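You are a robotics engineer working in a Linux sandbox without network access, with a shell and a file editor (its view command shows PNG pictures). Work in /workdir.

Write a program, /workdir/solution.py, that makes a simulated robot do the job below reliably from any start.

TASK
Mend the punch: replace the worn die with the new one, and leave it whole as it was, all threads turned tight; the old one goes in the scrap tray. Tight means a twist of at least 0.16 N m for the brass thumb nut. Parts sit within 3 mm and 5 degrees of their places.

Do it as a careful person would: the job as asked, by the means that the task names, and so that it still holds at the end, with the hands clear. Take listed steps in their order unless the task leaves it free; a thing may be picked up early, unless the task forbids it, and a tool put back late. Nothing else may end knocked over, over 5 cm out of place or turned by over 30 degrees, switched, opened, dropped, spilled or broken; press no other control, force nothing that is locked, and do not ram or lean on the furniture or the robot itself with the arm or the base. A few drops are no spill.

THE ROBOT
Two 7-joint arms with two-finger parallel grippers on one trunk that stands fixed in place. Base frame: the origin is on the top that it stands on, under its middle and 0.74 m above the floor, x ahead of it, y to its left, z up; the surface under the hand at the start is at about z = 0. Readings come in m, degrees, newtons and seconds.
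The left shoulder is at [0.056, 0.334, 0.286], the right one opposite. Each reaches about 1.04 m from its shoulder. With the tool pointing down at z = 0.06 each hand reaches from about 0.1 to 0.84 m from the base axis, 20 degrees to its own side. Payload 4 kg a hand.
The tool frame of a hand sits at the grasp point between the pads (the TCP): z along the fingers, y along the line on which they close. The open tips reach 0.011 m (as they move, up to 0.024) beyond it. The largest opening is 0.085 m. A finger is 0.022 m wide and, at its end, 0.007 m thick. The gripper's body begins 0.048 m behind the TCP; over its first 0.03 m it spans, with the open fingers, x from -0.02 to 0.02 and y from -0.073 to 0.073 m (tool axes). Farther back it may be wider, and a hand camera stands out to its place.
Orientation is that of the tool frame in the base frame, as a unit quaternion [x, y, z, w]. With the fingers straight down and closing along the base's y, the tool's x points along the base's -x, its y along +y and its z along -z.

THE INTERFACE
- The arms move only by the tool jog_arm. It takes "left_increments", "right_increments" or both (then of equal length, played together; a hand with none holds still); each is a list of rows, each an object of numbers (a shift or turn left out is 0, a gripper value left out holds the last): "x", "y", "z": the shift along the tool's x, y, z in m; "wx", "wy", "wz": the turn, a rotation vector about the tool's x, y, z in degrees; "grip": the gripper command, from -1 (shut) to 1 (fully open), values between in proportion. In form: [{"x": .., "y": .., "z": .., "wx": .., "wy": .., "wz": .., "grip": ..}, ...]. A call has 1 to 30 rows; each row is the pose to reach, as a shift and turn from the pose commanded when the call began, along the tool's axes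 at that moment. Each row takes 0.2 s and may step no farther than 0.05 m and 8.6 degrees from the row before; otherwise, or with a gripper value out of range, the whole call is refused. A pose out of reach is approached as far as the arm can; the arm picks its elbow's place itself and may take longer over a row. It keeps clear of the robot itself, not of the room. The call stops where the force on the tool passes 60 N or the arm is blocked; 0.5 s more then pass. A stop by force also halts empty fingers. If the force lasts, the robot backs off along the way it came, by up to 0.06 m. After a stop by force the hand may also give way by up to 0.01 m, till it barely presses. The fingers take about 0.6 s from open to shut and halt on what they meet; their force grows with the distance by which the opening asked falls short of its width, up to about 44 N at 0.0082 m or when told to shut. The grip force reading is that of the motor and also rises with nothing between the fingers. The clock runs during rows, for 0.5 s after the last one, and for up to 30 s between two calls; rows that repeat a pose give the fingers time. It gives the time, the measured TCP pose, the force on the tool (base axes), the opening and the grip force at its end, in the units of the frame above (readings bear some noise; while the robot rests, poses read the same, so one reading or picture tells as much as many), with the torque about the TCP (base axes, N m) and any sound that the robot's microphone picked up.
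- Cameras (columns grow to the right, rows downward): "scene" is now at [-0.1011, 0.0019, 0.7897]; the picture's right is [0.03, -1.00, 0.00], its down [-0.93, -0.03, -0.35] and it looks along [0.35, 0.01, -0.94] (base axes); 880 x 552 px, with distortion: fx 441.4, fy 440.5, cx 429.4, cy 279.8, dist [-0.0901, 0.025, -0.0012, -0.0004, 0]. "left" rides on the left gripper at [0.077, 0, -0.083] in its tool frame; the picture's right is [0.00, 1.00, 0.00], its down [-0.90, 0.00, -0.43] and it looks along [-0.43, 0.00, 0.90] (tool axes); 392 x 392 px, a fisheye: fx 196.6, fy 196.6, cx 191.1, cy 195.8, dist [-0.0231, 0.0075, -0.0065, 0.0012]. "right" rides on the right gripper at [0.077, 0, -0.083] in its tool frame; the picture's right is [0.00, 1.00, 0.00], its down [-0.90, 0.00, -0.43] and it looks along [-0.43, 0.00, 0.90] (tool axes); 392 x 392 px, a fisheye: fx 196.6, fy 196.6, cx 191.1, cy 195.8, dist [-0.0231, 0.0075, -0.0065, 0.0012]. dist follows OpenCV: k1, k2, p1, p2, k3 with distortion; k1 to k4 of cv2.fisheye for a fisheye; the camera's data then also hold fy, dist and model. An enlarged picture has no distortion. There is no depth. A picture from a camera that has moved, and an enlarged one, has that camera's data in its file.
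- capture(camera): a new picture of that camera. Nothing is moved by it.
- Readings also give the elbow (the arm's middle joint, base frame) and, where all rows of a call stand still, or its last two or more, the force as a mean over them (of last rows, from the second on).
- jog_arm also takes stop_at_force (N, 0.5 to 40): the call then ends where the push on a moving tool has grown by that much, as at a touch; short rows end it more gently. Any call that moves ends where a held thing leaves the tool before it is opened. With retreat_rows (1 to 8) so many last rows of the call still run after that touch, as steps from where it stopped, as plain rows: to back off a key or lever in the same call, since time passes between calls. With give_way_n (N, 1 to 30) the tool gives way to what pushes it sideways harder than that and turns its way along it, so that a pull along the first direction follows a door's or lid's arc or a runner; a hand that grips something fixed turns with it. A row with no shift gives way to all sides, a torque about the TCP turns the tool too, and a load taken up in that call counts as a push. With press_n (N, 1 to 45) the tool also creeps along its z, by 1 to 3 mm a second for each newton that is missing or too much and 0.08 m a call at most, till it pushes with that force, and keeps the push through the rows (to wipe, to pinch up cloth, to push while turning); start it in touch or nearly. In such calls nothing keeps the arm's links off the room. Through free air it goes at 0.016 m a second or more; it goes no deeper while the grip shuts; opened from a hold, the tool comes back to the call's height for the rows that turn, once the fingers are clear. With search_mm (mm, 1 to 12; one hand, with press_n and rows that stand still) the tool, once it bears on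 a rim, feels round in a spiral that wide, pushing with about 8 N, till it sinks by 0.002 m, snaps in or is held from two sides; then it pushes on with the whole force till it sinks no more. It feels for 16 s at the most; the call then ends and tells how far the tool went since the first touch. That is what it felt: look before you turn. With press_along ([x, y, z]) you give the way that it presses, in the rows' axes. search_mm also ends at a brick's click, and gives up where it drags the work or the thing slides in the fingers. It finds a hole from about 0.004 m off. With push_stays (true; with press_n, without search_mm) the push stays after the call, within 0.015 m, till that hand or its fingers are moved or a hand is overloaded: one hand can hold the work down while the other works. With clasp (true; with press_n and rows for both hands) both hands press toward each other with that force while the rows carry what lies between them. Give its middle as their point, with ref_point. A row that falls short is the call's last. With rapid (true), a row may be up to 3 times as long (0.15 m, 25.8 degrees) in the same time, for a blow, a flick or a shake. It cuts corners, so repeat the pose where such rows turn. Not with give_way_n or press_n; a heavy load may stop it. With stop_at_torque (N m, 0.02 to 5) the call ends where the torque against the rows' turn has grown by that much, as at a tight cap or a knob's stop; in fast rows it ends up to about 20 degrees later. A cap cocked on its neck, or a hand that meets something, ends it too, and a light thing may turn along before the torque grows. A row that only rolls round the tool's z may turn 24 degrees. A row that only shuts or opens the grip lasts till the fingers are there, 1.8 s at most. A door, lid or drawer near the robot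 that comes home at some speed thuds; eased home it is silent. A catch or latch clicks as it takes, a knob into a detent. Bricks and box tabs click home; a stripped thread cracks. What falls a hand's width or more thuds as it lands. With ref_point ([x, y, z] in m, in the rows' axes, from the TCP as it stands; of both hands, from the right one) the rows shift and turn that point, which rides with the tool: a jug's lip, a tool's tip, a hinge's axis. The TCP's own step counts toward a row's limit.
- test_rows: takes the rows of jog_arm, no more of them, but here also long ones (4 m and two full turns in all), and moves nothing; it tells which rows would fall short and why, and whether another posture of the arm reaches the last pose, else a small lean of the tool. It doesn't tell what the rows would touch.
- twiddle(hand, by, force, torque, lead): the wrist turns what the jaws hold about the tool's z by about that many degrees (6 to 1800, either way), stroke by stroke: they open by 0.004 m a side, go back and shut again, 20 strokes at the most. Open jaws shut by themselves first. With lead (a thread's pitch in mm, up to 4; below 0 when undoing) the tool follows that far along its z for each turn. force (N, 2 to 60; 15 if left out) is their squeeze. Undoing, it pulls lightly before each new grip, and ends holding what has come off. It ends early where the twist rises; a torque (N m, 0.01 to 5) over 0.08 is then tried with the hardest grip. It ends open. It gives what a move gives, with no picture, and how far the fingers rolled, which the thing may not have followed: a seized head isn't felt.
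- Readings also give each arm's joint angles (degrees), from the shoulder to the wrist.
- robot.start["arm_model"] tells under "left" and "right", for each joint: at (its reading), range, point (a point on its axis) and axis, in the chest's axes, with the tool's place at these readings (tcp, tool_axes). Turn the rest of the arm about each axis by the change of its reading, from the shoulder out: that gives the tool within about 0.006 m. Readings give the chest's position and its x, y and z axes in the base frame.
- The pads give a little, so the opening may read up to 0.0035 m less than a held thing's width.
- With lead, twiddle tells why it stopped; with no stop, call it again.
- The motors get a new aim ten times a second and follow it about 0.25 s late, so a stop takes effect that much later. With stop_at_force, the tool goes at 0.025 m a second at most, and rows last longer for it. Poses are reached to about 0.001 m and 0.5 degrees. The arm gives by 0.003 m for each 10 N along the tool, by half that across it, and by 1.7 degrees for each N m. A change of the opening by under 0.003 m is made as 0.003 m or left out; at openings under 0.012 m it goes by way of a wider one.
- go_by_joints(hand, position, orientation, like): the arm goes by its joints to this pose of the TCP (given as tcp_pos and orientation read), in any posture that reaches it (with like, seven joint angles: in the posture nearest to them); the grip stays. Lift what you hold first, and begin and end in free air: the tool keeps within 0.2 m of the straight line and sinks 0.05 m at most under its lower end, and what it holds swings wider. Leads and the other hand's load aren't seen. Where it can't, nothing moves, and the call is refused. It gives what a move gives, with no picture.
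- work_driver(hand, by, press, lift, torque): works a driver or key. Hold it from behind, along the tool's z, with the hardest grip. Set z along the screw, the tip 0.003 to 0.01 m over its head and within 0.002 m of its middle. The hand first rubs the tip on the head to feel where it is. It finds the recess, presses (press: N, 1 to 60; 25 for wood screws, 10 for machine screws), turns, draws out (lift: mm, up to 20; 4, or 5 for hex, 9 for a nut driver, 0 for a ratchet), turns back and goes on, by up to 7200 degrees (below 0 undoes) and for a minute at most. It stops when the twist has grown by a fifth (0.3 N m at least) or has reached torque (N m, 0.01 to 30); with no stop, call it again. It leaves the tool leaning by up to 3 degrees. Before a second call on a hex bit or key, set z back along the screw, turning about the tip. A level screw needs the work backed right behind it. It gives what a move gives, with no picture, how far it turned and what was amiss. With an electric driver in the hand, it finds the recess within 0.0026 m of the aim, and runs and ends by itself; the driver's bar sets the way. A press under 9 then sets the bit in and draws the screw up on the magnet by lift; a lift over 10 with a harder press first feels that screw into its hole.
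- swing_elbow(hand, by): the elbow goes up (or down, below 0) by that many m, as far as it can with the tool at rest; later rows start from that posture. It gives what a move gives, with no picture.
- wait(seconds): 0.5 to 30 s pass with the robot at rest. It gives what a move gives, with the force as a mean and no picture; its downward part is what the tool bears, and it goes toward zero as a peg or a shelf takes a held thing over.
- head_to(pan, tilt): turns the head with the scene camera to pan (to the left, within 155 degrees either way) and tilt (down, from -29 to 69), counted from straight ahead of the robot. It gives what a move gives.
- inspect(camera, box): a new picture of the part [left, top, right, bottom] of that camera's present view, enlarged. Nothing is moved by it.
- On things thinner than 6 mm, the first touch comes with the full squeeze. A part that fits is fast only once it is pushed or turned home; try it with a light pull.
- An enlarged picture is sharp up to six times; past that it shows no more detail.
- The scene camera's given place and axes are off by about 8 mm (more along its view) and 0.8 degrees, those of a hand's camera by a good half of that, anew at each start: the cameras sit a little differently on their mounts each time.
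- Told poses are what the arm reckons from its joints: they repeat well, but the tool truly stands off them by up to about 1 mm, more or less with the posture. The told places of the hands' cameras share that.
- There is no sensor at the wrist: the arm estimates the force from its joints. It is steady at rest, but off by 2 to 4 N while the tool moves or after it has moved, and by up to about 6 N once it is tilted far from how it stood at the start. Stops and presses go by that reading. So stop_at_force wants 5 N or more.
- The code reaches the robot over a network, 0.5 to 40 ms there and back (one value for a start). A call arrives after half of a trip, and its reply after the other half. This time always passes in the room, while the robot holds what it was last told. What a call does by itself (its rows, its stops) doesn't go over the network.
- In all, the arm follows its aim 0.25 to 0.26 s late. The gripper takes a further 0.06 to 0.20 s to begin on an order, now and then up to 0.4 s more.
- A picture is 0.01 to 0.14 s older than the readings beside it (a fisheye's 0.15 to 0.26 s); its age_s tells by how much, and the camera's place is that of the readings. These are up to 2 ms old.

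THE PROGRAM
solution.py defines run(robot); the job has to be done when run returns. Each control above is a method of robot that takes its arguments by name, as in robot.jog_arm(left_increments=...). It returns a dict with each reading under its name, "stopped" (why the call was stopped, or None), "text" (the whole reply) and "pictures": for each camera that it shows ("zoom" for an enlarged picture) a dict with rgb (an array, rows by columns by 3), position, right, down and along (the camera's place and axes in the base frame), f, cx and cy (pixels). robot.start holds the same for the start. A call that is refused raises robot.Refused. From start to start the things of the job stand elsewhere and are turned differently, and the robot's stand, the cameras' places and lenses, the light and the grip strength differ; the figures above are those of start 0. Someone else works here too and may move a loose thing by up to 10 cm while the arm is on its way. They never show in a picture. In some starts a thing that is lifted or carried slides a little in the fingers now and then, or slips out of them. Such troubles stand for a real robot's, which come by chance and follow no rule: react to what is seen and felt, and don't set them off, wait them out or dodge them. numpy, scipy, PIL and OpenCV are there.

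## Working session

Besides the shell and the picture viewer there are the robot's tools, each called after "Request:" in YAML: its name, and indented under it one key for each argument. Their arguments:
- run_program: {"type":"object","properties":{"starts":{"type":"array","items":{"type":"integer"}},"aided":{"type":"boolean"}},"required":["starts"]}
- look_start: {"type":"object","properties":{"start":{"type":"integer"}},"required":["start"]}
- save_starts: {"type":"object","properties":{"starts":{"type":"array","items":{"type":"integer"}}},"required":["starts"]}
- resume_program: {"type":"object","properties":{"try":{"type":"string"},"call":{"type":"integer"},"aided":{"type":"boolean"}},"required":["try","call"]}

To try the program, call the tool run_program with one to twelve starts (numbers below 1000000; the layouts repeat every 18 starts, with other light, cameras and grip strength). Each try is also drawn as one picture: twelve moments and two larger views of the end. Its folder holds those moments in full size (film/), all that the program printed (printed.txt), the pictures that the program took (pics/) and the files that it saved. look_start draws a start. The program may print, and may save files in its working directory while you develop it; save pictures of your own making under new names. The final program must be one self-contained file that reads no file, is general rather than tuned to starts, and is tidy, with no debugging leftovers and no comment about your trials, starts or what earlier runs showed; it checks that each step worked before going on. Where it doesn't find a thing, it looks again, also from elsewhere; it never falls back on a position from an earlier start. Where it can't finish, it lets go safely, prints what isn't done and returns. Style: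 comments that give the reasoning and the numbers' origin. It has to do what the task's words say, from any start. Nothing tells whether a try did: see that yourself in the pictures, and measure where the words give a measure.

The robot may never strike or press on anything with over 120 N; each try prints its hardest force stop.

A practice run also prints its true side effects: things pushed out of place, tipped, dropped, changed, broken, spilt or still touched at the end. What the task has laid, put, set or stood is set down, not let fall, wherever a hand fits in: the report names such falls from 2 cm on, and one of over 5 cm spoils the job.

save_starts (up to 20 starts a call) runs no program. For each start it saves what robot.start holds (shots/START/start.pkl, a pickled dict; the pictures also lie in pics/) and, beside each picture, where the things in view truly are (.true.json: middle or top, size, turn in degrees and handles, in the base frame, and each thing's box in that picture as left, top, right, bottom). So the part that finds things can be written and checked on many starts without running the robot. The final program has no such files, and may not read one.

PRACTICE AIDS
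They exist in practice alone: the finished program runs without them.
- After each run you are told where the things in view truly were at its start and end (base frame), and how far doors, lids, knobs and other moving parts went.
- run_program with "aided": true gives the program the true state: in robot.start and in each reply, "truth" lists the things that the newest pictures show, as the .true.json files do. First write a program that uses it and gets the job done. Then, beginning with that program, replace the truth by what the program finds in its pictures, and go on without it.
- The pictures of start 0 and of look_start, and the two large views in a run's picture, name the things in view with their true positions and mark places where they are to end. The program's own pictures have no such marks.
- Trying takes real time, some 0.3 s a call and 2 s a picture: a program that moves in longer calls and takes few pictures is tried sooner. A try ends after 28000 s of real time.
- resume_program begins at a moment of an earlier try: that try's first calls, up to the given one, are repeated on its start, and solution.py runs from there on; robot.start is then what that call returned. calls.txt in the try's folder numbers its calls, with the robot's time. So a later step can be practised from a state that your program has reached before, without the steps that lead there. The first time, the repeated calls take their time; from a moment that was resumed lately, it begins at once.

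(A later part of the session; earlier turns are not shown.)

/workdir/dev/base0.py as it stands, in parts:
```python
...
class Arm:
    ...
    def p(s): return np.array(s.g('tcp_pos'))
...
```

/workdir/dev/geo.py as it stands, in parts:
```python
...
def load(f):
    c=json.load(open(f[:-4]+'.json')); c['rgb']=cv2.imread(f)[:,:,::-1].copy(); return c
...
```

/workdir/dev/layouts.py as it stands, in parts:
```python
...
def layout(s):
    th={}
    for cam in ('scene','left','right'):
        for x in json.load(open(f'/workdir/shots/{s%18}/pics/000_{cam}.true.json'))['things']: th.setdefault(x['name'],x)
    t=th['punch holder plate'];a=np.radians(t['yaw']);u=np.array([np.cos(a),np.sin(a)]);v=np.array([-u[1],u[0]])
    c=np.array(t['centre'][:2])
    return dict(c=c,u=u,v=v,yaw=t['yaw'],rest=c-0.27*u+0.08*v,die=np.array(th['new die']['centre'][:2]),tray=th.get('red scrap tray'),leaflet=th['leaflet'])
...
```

```bash
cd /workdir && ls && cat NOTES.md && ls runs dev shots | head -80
```

```text
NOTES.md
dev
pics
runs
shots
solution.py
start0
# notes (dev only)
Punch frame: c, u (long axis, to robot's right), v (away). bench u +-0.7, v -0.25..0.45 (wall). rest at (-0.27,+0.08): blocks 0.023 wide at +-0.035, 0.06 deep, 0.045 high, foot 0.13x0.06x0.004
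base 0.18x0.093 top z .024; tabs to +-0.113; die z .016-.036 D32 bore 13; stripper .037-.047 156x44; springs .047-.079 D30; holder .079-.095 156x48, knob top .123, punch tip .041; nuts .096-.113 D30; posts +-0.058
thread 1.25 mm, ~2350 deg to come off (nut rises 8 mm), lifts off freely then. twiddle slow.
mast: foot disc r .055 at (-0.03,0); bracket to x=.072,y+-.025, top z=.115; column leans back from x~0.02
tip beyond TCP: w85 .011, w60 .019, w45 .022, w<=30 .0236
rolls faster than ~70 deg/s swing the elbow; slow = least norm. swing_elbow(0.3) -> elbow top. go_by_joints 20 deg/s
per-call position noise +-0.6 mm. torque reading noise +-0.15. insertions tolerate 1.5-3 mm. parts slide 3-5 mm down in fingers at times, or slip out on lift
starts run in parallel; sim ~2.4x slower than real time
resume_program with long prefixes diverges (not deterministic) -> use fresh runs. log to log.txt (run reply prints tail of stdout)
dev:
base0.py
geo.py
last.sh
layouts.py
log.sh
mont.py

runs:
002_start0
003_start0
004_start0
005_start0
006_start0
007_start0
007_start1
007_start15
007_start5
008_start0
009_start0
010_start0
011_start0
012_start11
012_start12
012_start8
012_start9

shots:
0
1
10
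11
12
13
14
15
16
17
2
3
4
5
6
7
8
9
```

```bash
cd /workdir && cat dev/base0.py dev/geo.py dev/layouts.py dev/mont.py dev/last.sh dev/log.sh; cat solution.py
```

```text
import numpy as np, time
from scipy.spatial.transform import Rotation as Rot
def down(yaw):
    """tool pointing down; yaw = heading (deg) of tool x (camera side) in base"""
    c,s=np.cos(np.radians(yaw)),np.sin(np.radians(yaw))
    return np.array([[c,s,0],[s,-c,0],[0,0,-1.]])
class Arm:
    def __init__(s,robot,hand):
        s.robot=robot;s.hand=hand;s.r=robot.start
    def g(s,k): return s.r[s.hand+'_'+k]
    @property
    def p(s): return np.array(s.g('tcp_pos'))
    @property
    def R(s): return Rot.from_quat(s.g('orientation')).as_matrix()
    def rows(s,p,R=None,step=0.04,astep=8,grip=None):
        R0=s.R
        if R is None: R=R0
        d=R0.T@(np.array(p)-s.p); w=Rot.from_matrix(R0.T@R).as_rotvec(degrees=True)
        n=int(max(1,np.ceil(np.linalg.norm(d)/step),np.ceil(np.linalg.norm(w)/astep)))
        out=[]
        for i in range(1,n+1):
            f=i/n
            r=dict(zip(('x','y','z','wx','wy','wz'),map(float,np.r_[d*f,w*f])))
            if grip is not None: r['grip']=grip
            out.append(r)
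        return out
    def jog(s,rows,**k):
        s.r=s.robot.jog_arm(**{s.hand+'_increments':rows},**k); return s.r
    def move(s,p,R=None,step=0.04,astep=8,grip=None,**k):
        rows=s.rows(p,R,step,astep,grip)
        while len(rows)>30:
            s.jog(rows[:30],**k); rows=s.rows(p,R,step,astep,grip)
        return s.jog(rows,**k)
    def test(s,p,R):
        return s.robot.test_rows(**{s.hand+'_increments':s.rows(p,R,5,400)})
    def show(s,tag=''):
        t=[l for l in s.r['text'].split('\n') if not l.startswith(('left_','right_','chest','head','time_s'))]
        print(tag,'t',s.r['time_s'],'p',s.g('tcp_pos'),'q',s.g('orientation'),'F',s.g('force'),'T',s.g('torque'),'w',s.g('gripper_width'),s.g('gripper_force'),'J',s.g('joint angles'),'stop',s.r['stopped'],t,list(s.r.get('pictures',{})))
def things(r,name): return [t for t in r['truth'] if t['name']==name]
def gripcmd(w): return float(np.clip(2*w/0.085-1,-1,1))
def project(cam,P):
    P=np.atleast_2d(np.asarray(P,float))-np.array(cam['position'])
    x,y,z=P@np.array(cam['right']),P@np.array(cam['down']),P@np.array(cam['along'])
    m=cam.get('model');fy=cam.get('fy',cam['f'])
    if m=='fisheye':
        r=np.hypot(x,y)+1e-12;th=np.arctan2(r,z);k=cam['dist']
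        td=th*(1+k[0]*th**2+k[1]*th**4+k[2]*th**6+k[3]*th**8);u,v=td*x/r,td*y/r
    else:
        u,v=x/z,y/z
        if m:
            k1,k2,p1,p2,k3=cam['dist'];r2=u*u+v*v;g=1+k1*r2+k2*r2**2+k3*r2**3
            u,v=u*g+2*p1*u*v+p2*(r2+2*u*u),v*g+p1*(r2+2*v*v)+2*p2*u*v
    return np.c_[cam['cx']+cam['f']*u,cam['cy']+fy*v]
def handcam(a):
    c=dict(a.robot.start['pictures'][a.hand]) if 'cam0' not in a.__dict__ else a.cam0
    return c
def zoom(a,P,half):
    c=a.robot.capture(camera=a.hand)['pictures'][a.hand]
    u,v=project(c,P)[0]
    r=a.robot.inspect(camera=a.hand,box=[int(u-half),int(v-half),int(u+half),int(v+half)])
    return r
def tr(r):
    for t in r['truth']: print('   ',t['name'],t.get('centre'),t.get('yaw'),t.get('tilt'),t.get('foot_top_z'))
import numpy as np, json, cv2, pickle
from base0 import project
def load(f):
    c=json.load(open(f[:-4]+'.json')); c['rgb']=cv2.imread(f)[:,:,::-1].copy(); return c
def rays(c,uv):
    uv=np.atleast_2d(np.asarray(uv,float)); fy=c.get('fy',c['f'])
    K=np.array([[c['f'],0,c['cx']],[0,fy,c['cy']],[0,0,1]])
    m=c.get('model')
    if m=='fisheye': n=cv2.fisheye.undistortPoints(uv[None],K,np.array(c['dist']))[0]
    elif m: n=cv2.undistortPoints(uv[:,None],K,np.array(c['dist'],float))[:,0]
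    else: n=(uv-[c['cx'],c['cy']])/[c['f'],fy]
    d=n[:,:1]*np.array(c['right'])+n[:,1:]*np.array(c['down'])+np.array(c['along'])
    return d/np.linalg.norm(d,axis=1,keepdims=True)
def onz(c,uv,z):
    d=rays(c,uv);p=np.array(c['position']);return p+d*((z-p[2])/d[:,2:])
def tri(obs):
    A=np.zeros((3,3));b=np.zeros(3)
    for c,uv in obs:
        d=rays(c,uv)[0];M=np.eye(3)-np.outer(d,d);A+=M;b+=M@np.array(c['position'])
    return np.linalg.solve(A,b)
def ortho(c,x0,x1,y0,y1,z,res=0.001):
    xs=np.arange(x1,x0,-res);ys=np.arange(y1,y0,-res)
    X,Y=np.meshgrid(xs,ys,indexing='ij')
    uv=project(c,np.c_[X.ravel(),Y.ravel(),np.full(X.size,z)]).astype(np.float32).reshape(*X.shape,2)
    return cv2.remap(c['rgb'],uv[...,0],uv[...,1],cv2.INTER_LINEAR)
import json,numpy as np
def layout(s):
    th={}
    for cam in ('scene','left','right'):
        for x in json.load(open(f'/workdir/shots/{s%18}/pics/000_{cam}.true.json'))['things']: th.setdefault(x['name'],x)
    t=th['punch holder plate'];a=np.radians(t['yaw']);u=np.array([np.cos(a),np.sin(a)]);v=np.array([-u[1],u[0]])
    c=np.array(t['centre'][:2])
    return dict(c=c,u=u,v=v,yaw=t['yaw'],rest=c-0.27*u+0.08*v,die=np.array(th['new die']['centre'][:2]),tray=th.get('red scrap tray'),leaflet=th['leaflet'])
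if __name__=='__main__':
    L=np.array([0.06,0.33]);R=np.array([0.06,-0.33])
    for s in range(18):
        l=layout(s);d=lambda p:'%.2f/%.2f'%(np.linalg.norm(p-L),np.linalg.norm(p-R))
        n=[l['c']+k*0.058*l['u'] for k in(-1,1)]
        print(s,'nutL',d(n[0]),'nutR',d(n[1]),'mast',np.round([np.linalg.norm(x-[0.03,0]) for x in n],3),'rest',l['rest'].round(2),d(l['rest']),'die',l['die'],d(l['die']),'tray',d(np.array(l['tray']['centre'][:2])) if l['tray'] else None)
#!/usr/bin/env python3
"""mont.py out cols scale files... : labelled montage"""
import sys,os
from PIL import Image,ImageDraw
out,cols,sc=sys.argv[1],int(sys.argv[2]),float(sys.argv[3])
fs=sys.argv[4:]
ims=[Image.open(f).convert('RGB') for f in fs]
ims=[i.resize((int(i.width*sc),int(i.height*sc)),Image.LANCZOS) for i in ims]
rows=[ims[i:i+cols] for i in range(0,len(ims),cols)]
W=max(sum(i.width for i in r) for r in rows);H=sum(max(i.height for i in r) for r in rows)
m=Image.new('RGB',(W,H));d=ImageDraw.Draw(m);y=0;k=0
for r in rows:
    x=0
    for i in r:
        m.paste(i,(x,y));d.text((x+2,y+2),os.path.basename(fs[k])[:-4],fill=(255,0,255));x+=i.width;k+=1
    y+=max(i.height for i in r)
m.save(out)
#!/bin/bash
cd /workdir; ls -d runs/* | sort -V | tail -${1:-1} | head -1
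#!/bin/bash
sed -e "s/stop stopped in row \([0-9]*\) [^:]*: the torque grew[^[]*/TQSTOP row \1 /" -e "s/ J \[[^]]*\]//" -e "s/\"\(right\|left\) joints allow[^\"]*\"//" -e 's/ q \[[^]]*\]//' -e 's/stop stopped in row.*as far along as the tool got \[/STOP [/' -e 's/"stopped in row[^"]*"//' $1 | cut -c1-${2:-230}
import numpy as np, time
from scipy.spatial.transform import Rotation as Rot
def down(yaw):
    """tool pointing down; yaw = heading (deg) of tool x (camera side) in base"""
    c,s=np.cos(np.radians(yaw)),np.sin(np.radians(yaw))
    return np.array([[c,s,0],[s,-c,0],[0,0,-1.]])
class Arm:
    def __init__(s,robot,hand):
        s.robot=robot;s.hand=hand;s.r=robot.start
    def g(s,k): return s.r[s.hand+'_'+k]
    @property
    def p(s): return np.array(s.g('tcp_pos'))
    @property
    def R(s): return Rot.from_quat(s.g('orientation')).as_matrix()
    def rows(s,p,R=None,step=0.04,astep=8,grip=None):
        R0=s.R
        if R is None: R=R0
        d=R0.T@(np.array(p)-s.p); w=Rot.from_matrix(R0.T@R).as_rotvec(degrees=True)
        n=int(max(1,np.ceil(np.linalg.norm(d)/step),np.ceil(np.linalg.norm(w)/astep)))
        out=[]
        for i in range(1,n+1):
            f=i/n
            r=dict(zip(('x','y','z','wx','wy','wz'),map(float,np.r_[d*f,w*f])))
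            if grip is not None: r['grip']=grip
            out.append(r)
        return out
    def jog(s,rows,**k):
        s.r=s.robot.jog_arm(**{s.hand+'_increments':rows},**k); return s.r
    def move(s,p,R=None,step=0.04,astep=8,grip=None,**k):
        rows=s.rows(p,R,step,astep,grip)
        while len(rows)>30:
            s.jog(rows[:30],**k); rows=s.rows(p,R,step,astep,grip)
        return s.jog(rows,**k)
    def test(s,p,R):
        return s.robot.test_rows(**{s.hand+'_increments':s.rows(p,R,5,400)})
    def show(s,tag=''):
        t=[l for l in s.r['text'].split('\n') if not l.startswith(('left_','right_','chest','head','time_s'))]
        print(tag,'t',s.r['time_s'],'p',s.g('tcp_pos'),'q',s.g('orientation'),'F',s.g('force'),'T',s.g('torque'),'w',s.g('gripper_width'),s.g('gripper_force'),'J',s.g('joint angles'),'stop',s.r['stopped'],t,list(s.r.get('pictures',{})))
def things(r,name): return [t for t in r['truth'] if t['name']==name]
def gripcmd(w): return float(np.clip(2*w/0.085-1,-1,1))
def project(cam,P):
    P=np.atleast_2d(np.asarray(P,float))-np.array(cam['position'])
    x,y,z=P@np.array(cam['right']),P@np.array(cam['down']),P@np.array(cam['along'])
    m=cam.get('model');fy=cam.get('fy',cam['f'])
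    if m=='fisheye':
        r=np.hypot(x,y)+1e-12;th=np.arctan2(r,z);k=cam['dist']
        td=th*(1+k[0]*th**2+k[1]*th**4+k[2]*th**6+k[3]*th**8);u,v=td*x/r,td*y/r
    else:
        u,v=x/z,y/z
        if m:
            k1,k2,p1,p2,k3=cam['dist'];r2=u*u+v*v;g=1+k1*r2+k2*r2**2+k3*r2**3
            u,v=u*g+2*p1*u*v+p2*(r2+2*u*u),v*g+p1*(r2+2*v*v)+2*p2*u*v
    return np.c_[cam['cx']+cam['f']*u,cam['cy']+fy*v]
def handcam(a):
    c=dict(a.robot.start['pictures'][a.hand]) if 'cam0' not in a.__dict__ else a.cam0
    return c
def zoom(a,P,half):
    c=a.robot.capture(camera=a.hand)['pictures'][a.hand]
    u,v=project(c,P)[0]
    r=a.robot.inspect(camera=a.hand,box=[int(u-half),int(v-half),int(u+half),int(v+half)])
    return r
def tr(r):
    for t in r['truth']: print('   ',t['name'],t.get('centre'),t.get('yaw'),t.get('tilt'),t.get('foot_top_z'))
import sys
def run(robot):
    sys.stdout=open('log.txt','w',buffering=1)
    a=Arm(robot,'right')
    n=min(things(robot.start,'brass thumb nut'),key=lambda t:t['centre'][1]); P=np.array(n['centre'][:2])
    var={-87:0,-84:1,-95:2,-103:3}[int(n['yaw'])]
    def T():
        r=robot.capture(camera='right')
        print('   ',[(t['centre'],t['yaw'],t['tilt']) for t in things(r,'brass thumb nut') if np.linalg.norm(t['centre'][:2]-P)<0.05])
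    def yaw(): return round(np.degrees(np.arctan2(a.R[1,0],a.R[0,0])),1)
    a.move((0.22,-0.02,0.33),down(135)); a.move((*P,0.17),down(60),grip=gripcmd(0.044)); a.r=robot.swing_elbow(hand='right',by=0.3)
    z=0.1235
    a.move((*P,0.15),down(-30));a.move((*P,z),down(-30),step=0.01)
    for k in range(16):
        t=time.time()
        a.jog([{'grip':-1}]+[{'wz':-15.0*i,'z':-0.00125*15*i/360} for i in range(1,13)]); z+=0.000625
        if k in(0,1) or k>=10:
            a.show('undo %d'%k); T()
        if k>=11 and (var!=3 or k>=14):
            f=a.g('force')[2]
            a.jog([{'z':-0.002},{'z':-0.004}]); a.show('pull'); T()
            if f-a.g('force')[2]<6: break
            a.jog([{'z':0.002},{'z':0.004}])
        a.jog([{'grip':gripcmd(0.038)}]+[{'wz':15.0*i} for i in range(1,13)])
        a.move((*P,z),down(-30))
    print('real',time.time()-t)
    a.move((*P,0.15),step=0.01); a.show('up'); T()
    if a.g('gripper_width')<0.02: return
    off=np.array([(0,0),(0.0012,0),(0,0.002),(0.0007,0.0007)][var])
    a.move((*(P+off),0.145),down(150))
    a.move((*(P+off),0.125),down(150),step=0.003,stop_at_force=6); a.show('touch'); T()
    z=a.p[2]-0.001
    a.jog([{'z':0.001}]); a.show('press'); T()
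    for k in range(18):
        a.jog([{'grip':-1}]+[{'wz':15.0*i,'z':0.00125*15*i/360} for i in range(1,13)],**({'stop_at_torque':0.4} if k>=11 or k<2 else {}))
        if k<4 or k>9: a.show('turn %d'%k); print(yaw()); T()
        if a.r['stopped'] and k>=10: break
        z-=0.000625
        a.jog([{'grip':gripcmd(0.038)}]+[{'wz':-15.0*i} for i in range(1,7)])
        a.move((*P,max(z,0.1225)),down(150))
    z=0.1235
    for tq in (0.25,0.35,0.5,0.7,1.0,1.5):
        a.jog([{'grip':gripcmd(0.038)}]); a.move((*P,z),down(90),astep=8); a.show('open'); T()
        if var%2:
            a.r=robot.twiddle(hand='right',by=90,lead=1.25,torque=tq); a.show('tw %g'%tq)
        else:
            a.jog([{'grip':-1}]); a.show('shut')
            a.jog([{'wz':2.0*i} for i in range(1,26)],stop_at_torque=tq); a.show('tq %g'%tq)
        print(yaw(),[l for l in a.r['text'].split('\n') if 'sound' in l or 'hear' in l]); T()
```

```bash
cd /workdir && bash dev/log.sh runs/012_start12/log.txt 200 | head -70
```

```text
undo 0 t 12.8 p [0.1618, 0.0287, 0.1242] F [-5.0, -2.2, 1.3] T [-0.14, -0.3, 0.06] w 0.0294 39.1 stop None [] []
    [([0.163, 0.029, 0.105], 70.0, 0)]
undo 1 t 21.1 p [0.1617, 0.029, 0.1253] F [-5.4, -2.5, 0.3] T [0.3, -0.25, -0.07] w 0.0294 39.1 stop None [] []
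    [([0.163, 0.029, 0.105], -109.0, 0)]
undo 10 t 93.2 p [0.1614, 0.0291, 0.1309] F [-6.3, -2.3, 1.3] T [0.05, -0.09, -0.07] w 0.0291 38.8 stop None [] []
    [([0.163, 0.029, 0.111], 72.0, 0)]
undo 11 t 101.7 p [0.162, 0.0289, 0.1306] F [-5.2, -3.4, 0.0] T [0.21, 0.14, 0.08] w 0.0294 38.5 stop None [] []
    [([0.163, 0.029, 0.112], -108.0, 0)]
undo 12 t 110.3 p [0.162, 0.029, 0.1314] F [-6.3, 0.2, 0.6] T [0.12, -0.38, -0.07] w 0.0294 39.1 stop None [] []
    [([0.163, 0.029, 0.112], 73.0, 0)]
undo 13 t 118.0 p [0.1619, 0.0289, 0.1323] F [-4.9, -0.9, 2.0] T [-0.07, -0.14, 0.03] w 0.0294 39.3 stop None [] []
    [([0.163, 0.029, 0.113], -106.0, 1)]
undo 14 t 125.8 p [0.1622, 0.0292, 0.1339] F [-5.3, 0.4, 1.6] T [0.02, -0.22, -0.1] w 0.0294 38.7 stop None [] []
    [([0.163, 0.029, 0.112], 75.0, 1)]
pull t 126.8 p [0.163, 0.0284, 0.1372] F [-1.9, 0.7, -0.3] T [-0.06, -0.41, -0.1] w 0.0294 38.6 stop None [] []
    [([0.164, 0.028, 0.116], 74.0, 1)]
real 11.763441562652588
up t 127.7 p [0.1637, 0.0298, 0.1505] F [-0.3, 1.7, -2.4] T [-0.3, 0.0, -0.08] w 0.0294 38.8 stop None [] []
    [([0.165, 0.029, 0.129], 74.0, 1)]
touch t 130.1 p [0.1623, 0.0291, 0.1355] F [-1.7, -1.3, 0.6] T [0.16, 0.16, 0.06] w 0.0294 38.7 STOP [, ] []
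    [([0.163, 0.029, 0.114], 74.0, 0)]
press t 130.8 p [0.1627, 0.0292, 0.1359] F [-2.8, -2.4, 3.7] T [0.03, 0.25, -0.07] w 0.0294 38.8 stop None [] []
    [([0.164, 0.029, 0.114], 74.0, 0)]
turn 0 t 134.0 p [0.1626, 0.0287, 0.1329] F [-2.8, -3.8, -5.5] T [0.13, -0.47, 0.04] w 0.0294 38.5 stop None [] []
-30.4
    [([0.163, 0.029, 0.111], -107.0, 0)]
turn 1 t 143.5 p [0.1623, 0.0287, 0.1334] F [-2.9, -0.5, 1.2] T [0.02, -0.05, 0.06] w 0.0294 38.0 stop None [] []
-30.1
    [([0.163, 0.029, 0.11], 73.0, 0)]
turn 2 t 152.1 p [0.1621, 0.0288, 0.1329] F [-3.4, -4.6, 0.1] T [0.13, -0.45, 0.04] w 0.0294 38.5 stop None [] []
-30.1
    [([0.163, 0.029, 0.11], -108.0, 0)]
turn 3 t 161.0 p [0.1619, 0.029, 0.1307] F [-2.0, -0.1, 1.3] T [-0.06, 0.03, -0.04] w 0.0294 39.2 stop None [] []
-30.4
    [([0.163, 0.029, 0.109], 72.0, 0)]
turn 10 t 221.6 p [0.1626, 0.0285, 0.1279] F [-1.3, -3.0, 4.1] T [-0.04, -0.09, 0.1] w 0.0294 38.6 stop None [] []
-30.5
    [([0.163, 0.029, 0.105], -111.0, 0)]
turn 11 t 231.8 p [0.162, 0.0287, 0.1274] F [-2.2, -0.1, 1.0] T [-0.08, 0.25, 0.07] w 0.0294 39.2 stop None [] []
-30.0
    [([0.163, 0.029, 0.104], 69.0, 0)]
turn 12 t 238.5 p [0.1623, 0.0291, 0.1261] F [-0.4, -1.0, 0.0] T [0.11, -0.1, -0.14] w 0.0294 38.6 TQSTOP row 4 [, 'stopped in row 4 (right hand): the torque grew by the amount asked; the commanded po
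124.1
    [([0.163, 0.029, 0.104], 50.0, 0)]
open t 241.4 p [0.1626, 0.0291, 0.1238] F [-1.2, 0.4, 0.2] T [-0.05, -0.17, -0.06] w 0.0378 0.0 stop None [] []
    [([0.163, 0.029, 0.104], 50.0, 0)]
tw 0.25 t 252.9 p [0.1625, 0.029, 0.1239] F [-0.4, -0.5, 0.9] T [0.01, 0.08, 0.16] w 0.0445 0.1 stop the twist at the wrist rose to the torque asked for ['fingers rolled: 1.0', 'strokes: 2', 'stopped:
85.5 []
    [([0.163, 0.029, 0.104], 51.0, 0)]
open t 254.5 p [0.1631, 0.0291, 0.1228] F [-1.2, 0.4, 0.7] T [0.08, -0.31, -0.01] w 0.0384 0.1 stop None [] []
    [([0.163, 0.029, 0.104], 51.0, 0)]
tw 0.35 t 266.0 p [0.1625, 0.0291, 0.1237] F [-0.1, -0.4, 1.4] T [0.02, -0.07, -0.14] w 0.0448 0.1 stop the twist at the wrist rose to the torque asked for ['fingers rolled: 1.0', 'strokes: 2', 'stopp
83.1 []
    [([0.163, 0.029, 0.104], 50.0, 0)]
open t 267.6 p [0.1636, 0.0289, 0.1239] F [-0.7, -0.2, 0.7] T [0.12, -0.09, -0.01] w 0.0378 0.0 stop None [] []
    [([0.163, 0.029, 0.104], 50.0, 0)]
tw 0.5 t 284.4 p [0.162, 0.0288, 0.123] F [-1.7, 0.7, 2.0] T [-0.15, -0.25, 0.04] w 0.0448 0.1 stop None ['fingers rolled: 90.0', 'strokes: 3'] []
-7.7 []
    [([0.163, 0.029, 0.104], 50.0, 0)]
open t 288.4 p [0.1638, 0.0284, 0.1235] F [-0.9, -0.4, 0.0] T [0.11, -0.14, 0.01] w 0.0378 0.0 stop None [] []
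    [([0.163, 0.029, 0.104], 50.0, 0)]
tw 0.7 t 296.7 p [0.1628, 0.0287, 0.1234] F [-0.5, 1.1, 2.0] T [-0.14, 0.02, 0.05] w 0.0445 0.1 stop None ['fingers rolled: 90.0', 'strokes: 2'] []
-0.0 []
    [([0.163, 0.029, 0.104], 50.0, 0)]
open t 300.7 p [0.1629, 0.0288, 0.1238] F [-1.0, -0.3, 2.2] T [-0.02, -0.08, -0.04] w 0.0384 0.1 stop None [] []
    [([0.163, 0.029, 0.104], 50.0, 0)]
tw 1 t 308.7 p [0.163, 0.0288, 0.1234] F [-2.8, 0.8, 1.3] T [-0.1, -0.4, 0.11] w 0.0445 0.3 stop None ['fingers rolled: 90.0', 'strokes: 2'] []
-0.3 []
    [([0.163, 0.029, 0.104], 50.0, 0)]
open t 312.6 p [0.1633, 0.0289, 0.1234] F [-0.3, 0.9, 1.4] T [-0.22, -0.09, 0.09] w 0.0384 0.0 stop None [] []
```

```bash
cd /workdir && ls runs/012_start12 runs/012_start12/* | head -40; python3 dev/mont.py /tmp/m.png 3 0.7 shots/{0,1,3,5,11,15}/pics/000_scene.png
```

```text
runs/012_start12/calls.txt
runs/012_start12/film.png
runs/012_start12/log.txt
runs/012_start12/printed.txt
runs/012_start12/solution.py

runs/012_start12:
calls.txt
film
film.png
log.txt
pics
printed.txt
solution.py

runs/012_start12/film:
00_0s.png
01_21s.png
02_45s.png
03_69s.png
04_93s.png
05_118s.png
06_143s.png
07_170s.png
08_204s.png
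09_240s.png
10_284s.png
11_320s.png

runs/012_start12/pics:
000_left.json
000_left.png
000_right.json
000_right.png
000_scene.json
000_scene.png
009_right.json
009_right.png
014_right.json
014_right.png
```

View /tmp/m.png

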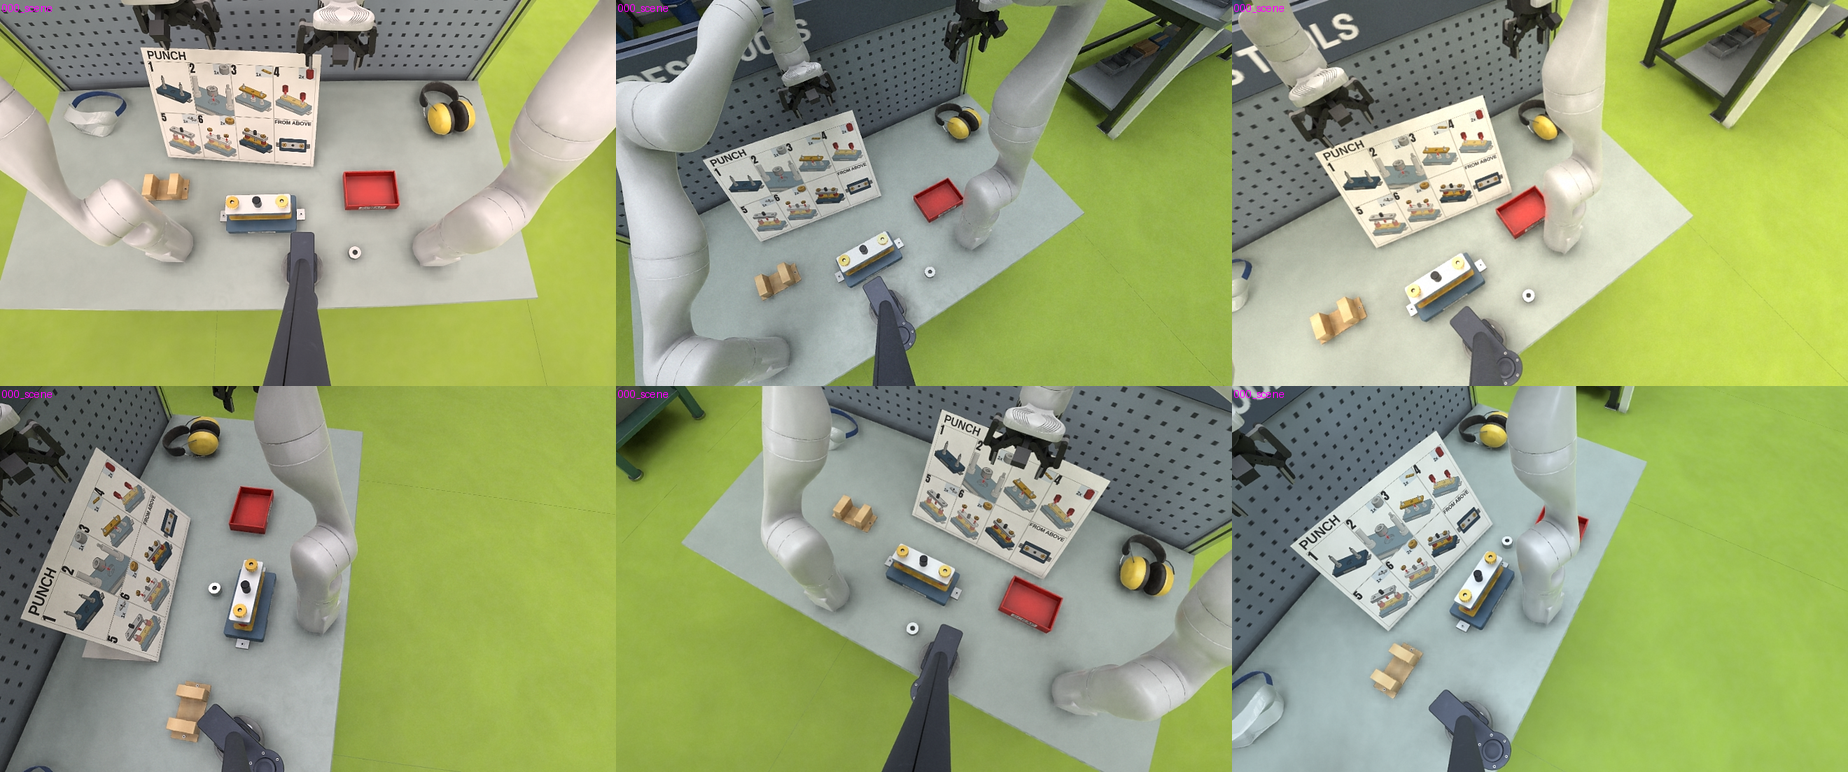

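View /workdir/runs/012_start12/film.png

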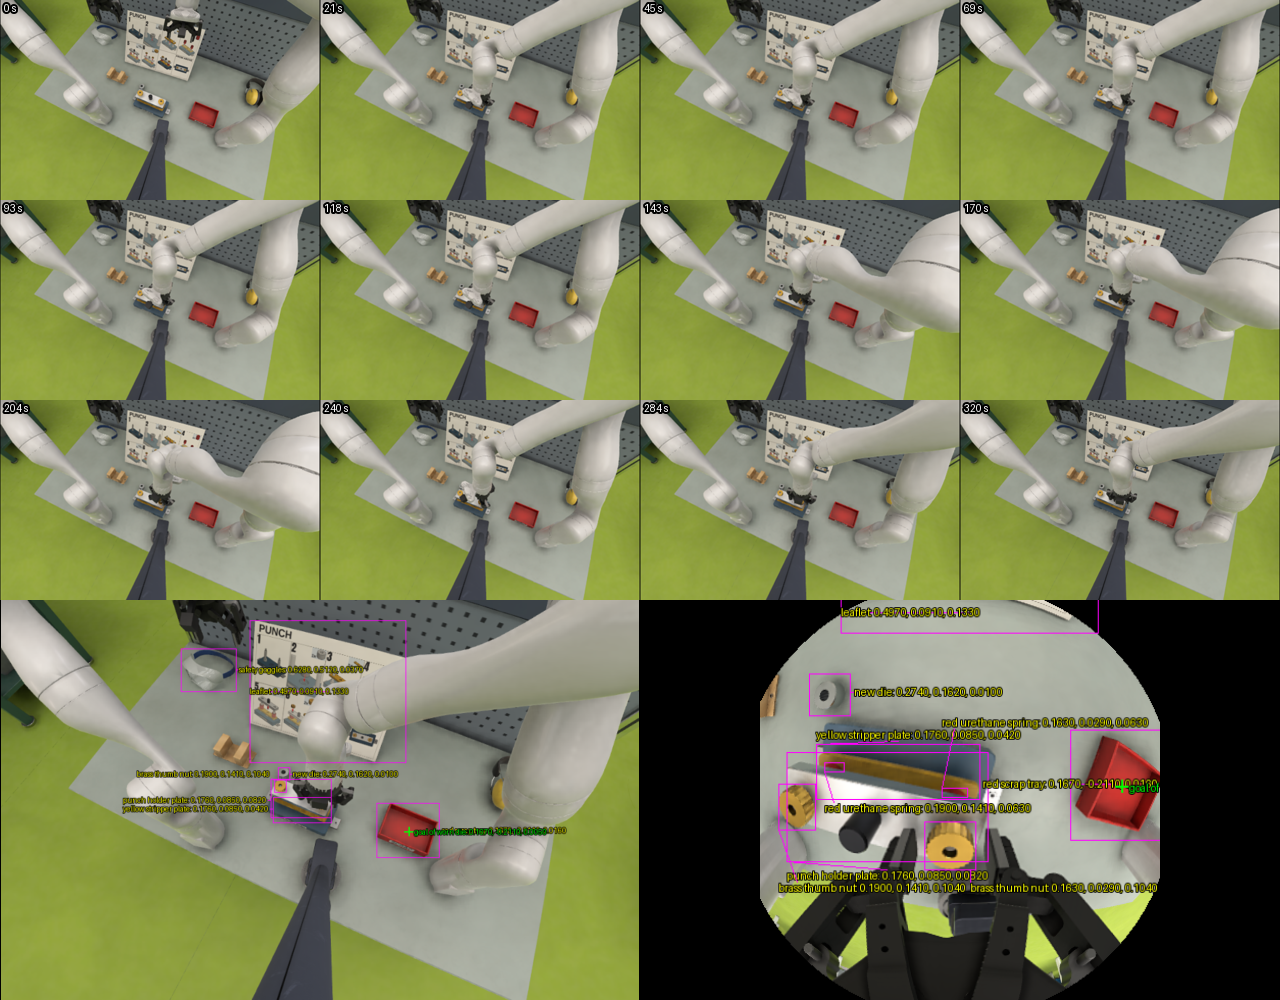

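```bash
cd /workdir && python3 - <<'E'
import json
d=json.load(open('shots/0/pics/000_scene.true.json'))
for k,v in d.items():
    if k!='things': print(k,v)
for t in d['things']: print(t)
import sys; sys.path.insert(0,'dev')
from layouts import layout
import numpy as np
for s in range(18):
    l=layout(s)
    f=lambda p:np.round([(np.array(p[:2])-l['c'])@l['u'],(np.array(p[:2])-l['c'])@l['v']],3)
    print(s,l['c'],l['yaw'],'die',l['die'],f(l['die']),'tray',(f(l['tray']['centre']),l['tray']['yaw']-l['yaw']) if l['tray'] else None,'leaf',f(l['leaflet']['centre']),l['leaflet']['yaw']-l['yaw'],'L',f([0.056,0.334]),'R',f([0.056,-0.334]),'mast',f([0,0]))
E
python3 -c "
from PIL import Image
i=Image.open('/workdir/shots/0/pics/000_scene.png').crop((190,55,470,245)); i.resize((1400,950),Image.LANCZOS).save('/tmp/l.png')"
```

```text
time_s 0.0
{'name': 'new die', 'centre': [0.045, -0.131, 0.01], 'size': [0.032, 0.032, 0.02], 'yaw': -87.0, 'tilt': 0, 'foot_top_z': [0.0, 0.02], 'box': [496, 352, 516, 372]}
{'name': 'yellow stripper plate', 'centre': [0.143, 0.107, 0.042], 'size': [0.156, 0.044, 0.01], 'yaw': -88.0, 'tilt': 0, 'foot_top_z': [0.037, 0.047], 'box': [327, 300, 417, 315]}
{'name': 'red urethane spring', 'centre': [0.141, 0.165, 0.063], 'size': [0.03, 0.03, 0.032], 'yaw': -88.0, 'tilt': 0, 'foot_top_z': [0.047, 0.079]}
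{'name': 'red urethane spring', 'centre': [0.145, 0.049, 0.063], 'size': [0.03, 0.03, 0.032], 'yaw': -88.0, 'tilt': 0, 'foot_top_z': [0.047, 0.079]}
{'name': 'punch holder plate', 'centre': [0.143, 0.107, 0.082], 'size': [0.156, 0.048, 0.082], 'yaw': -88.0, 'tilt': 0, 'foot_top_z': [0.041, 0.123], 'box': [321, 277, 416, 309]}
{'name': 'brass thumb nut', 'centre': [0.141, 0.165, 0.104], 'size': [0.03, 0.03, 0.017], 'yaw': -88.0, 'tilt': 0, 'foot_top_z': [0.096, 0.113], 'box': [322, 281, 342, 299]}
{'name': 'brass thumb nut', 'centre': [0.145, 0.049, 0.104], 'size': [0.03, 0.03, 0.017], 'yaw': -88.0, 'tilt': 0, 'foot_top_z': [0.096, 0.113], 'box': [393, 279, 412, 298]}
{'name': 'scrap tray', 'top': [0.214, -0.18, 0.005], 'size': [0.13, 0.09], 'yaw': -88.0}
{'name': 'leaflet', 'centre': [0.397, 0.177, 0.133], 'size': [0.42, 0.193, 0.265], 'yaw': -94.0, 'tilt': 0, 'foot_top_z': [0.0, 0.265], 'box': [198, 63, 460, 239]}
{'name': 'red scrap tray', 'centre': [0.214, -0.18, 0.016], 'size': [0.14, 0.1, 0.032], 'yaw': -88.0, 'tilt': 0, 'foot_top_z': [0.0, 0.032], 'box': [490, 244, 571, 300]}
0 [0.143 0.107] -88.0 die [ 0.045 -0.131] [ 0.234 -0.106] tray (array([0.289, 0.061]), 0.0) leaf [-0.061  0.256] -6.0 L [-0.23  -0.079] R [ 0.438 -0.102] mast [ 0.102 -0.147]
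1 [ 0.156 -0.022] -91.0 die [ 0.025 -0.155] [ 0.135 -0.129] tray None leaf [-0.061  0.302] -7.0 L [-0.354 -0.106] R [ 0.314 -0.095] mast [-0.019 -0.156]
2 [0.161 0.082] -95.0 die [ 0.107 -0.059] [ 0.145 -0.042] tray None leaf [0.06  0.248] 2.0 L [-0.242 -0.127] R [ 0.424 -0.068] mast [ 0.096 -0.153]
3 [ 0.172 -0.016] -100.0 die [ 0.004 -0.149] [ 0.16  -0.142] tray (array([0.29 , 0.059]), 0.0) leaf [0.108 0.271] -10.0 L [-0.325 -0.175] R [ 0.333 -0.059] mast [ 0.014 -0.172]
4 [0.119 0.108] -83.0 die [0.229 0.124] [-0.002  0.111] tray (array([0.29 , 0.062]), 0.0) leaf [-0.123  0.276] 9.0 L [-0.232 -0.035] R [ 0.431 -0.116] mast [ 0.093 -0.131]
5 [ 0.199 -0.247] -59.0 die [ 0.298 -0.218] [0.026 0.1  ] tray (array([0.29, 0.06]), 0.0) leaf [0.022 0.306] 6.0 L [-0.572  0.177] R [ 0.001 -0.167] mast [-0.314 -0.043]
6 [0.158 0.121] -103.0 die [0.257 0.158] [-0.058  0.088] tray (array([0.29 , 0.059]), 0.0) leaf [0.046 0.275] 14.0 L [-0.185 -0.147] R [0.466 0.003] mast [ 0.153 -0.127]
7 [0.123 0.089] -80.0 die [0.213 0.085] [0.02  0.088] tray (array([0.291, 0.058]), 0.0) leaf [0.057 0.296] -12.0 L [-0.253 -0.023] R [ 0.405 -0.139] mast [ 0.066 -0.137]
8 [0.17  0.096] -87.0 die [0.259 0.018] [0.083 0.085] tray (array([0.291, 0.06 ]), 0.0) leaf [0.004 0.29 ] 11.0 L [-0.244 -0.101] R [ 0.423 -0.136] mast [ 0.087 -0.175]
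9 [0.174 0.097] -84.0 die [ 0.267 -0.028] [0.134 0.079] tray (array([0.289, 0.062]), 0.0) leaf [-0.02   0.296] 2.0 L [-0.248 -0.093] R [ 0.416 -0.162] mast [ 0.078 -0.183]
10 [0.139 0.119] -77.0 die [ 0.126 -0.069] [ 0.18  -0.055] tray (array([0.289, 0.062]), 0.0) leaf [0.067 0.247] 0.0 L [-0.228 -0.033] R [ 0.423 -0.183] mast [ 0.085 -0.162]
11 [0.199 0.124] -95.0 die [0.054 0.091] [ 0.046 -0.142] tray (array([0.29 , 0.062]), 0.0) leaf [0.091 0.252] -2.0 L [-0.197 -0.161] R [ 0.469 -0.103] mast [ 0.141 -0.187]
12 [0.176 0.085] -103.0 die [0.274 0.162] [-0.097  0.078] tray (array([0.29 , 0.058]), 0.0) leaf [-0.078  0.311] 4.0 L [-0.216 -0.173] R [ 0.435 -0.023] mast [ 0.122 -0.152]
13 [0.148 0.118] -90.0 die [ 0.081 -0.195] [ 0.313 -0.067] tray None leaf [-0.041  0.286] -2.0 L [-0.216 -0.092] R [ 0.452 -0.092] mast [ 0.118 -0.148]
14 [0.134 0.142] -82.0 die [ 0.166 -0.002] [0.147 0.012] tray (array([0.29 , 0.059]), 0.0) leaf [0.056 0.268] -13.0 L [-0.201 -0.051] R [ 0.461 -0.143] mast [ 0.122 -0.152]
15 [ 0.199 -0.26 ] -78.0 die [ 0.254 -0.423] [0.171 0.02 ] tray (array([ 0.286, -0.094]), 95.0) leaf [0.021 0.223] -10.0 L [-0.611 -0.016] R [ 0.043 -0.155] mast [-0.296 -0.141]
16 [0.18  0.158] -89.0 die [0.234 0.022] [0.137 0.052] tray (array([0.289, 0.063]), 0.0) leaf [-0.103  0.265] 12.0 L [-0.178 -0.121] R [ 0.49  -0.133] mast [ 0.155 -0.183]
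17 [ 0.21  -0.157] -75.0 die [ 0.124 -0.031] [-0.144 -0.05 ] tray (array([0.23 , 0.001]), 177.0) leaf [-0.107  0.238] 5.0 L [-0.514 -0.022] R [ 0.131 -0.195] mast [-0.206 -0.162]
```

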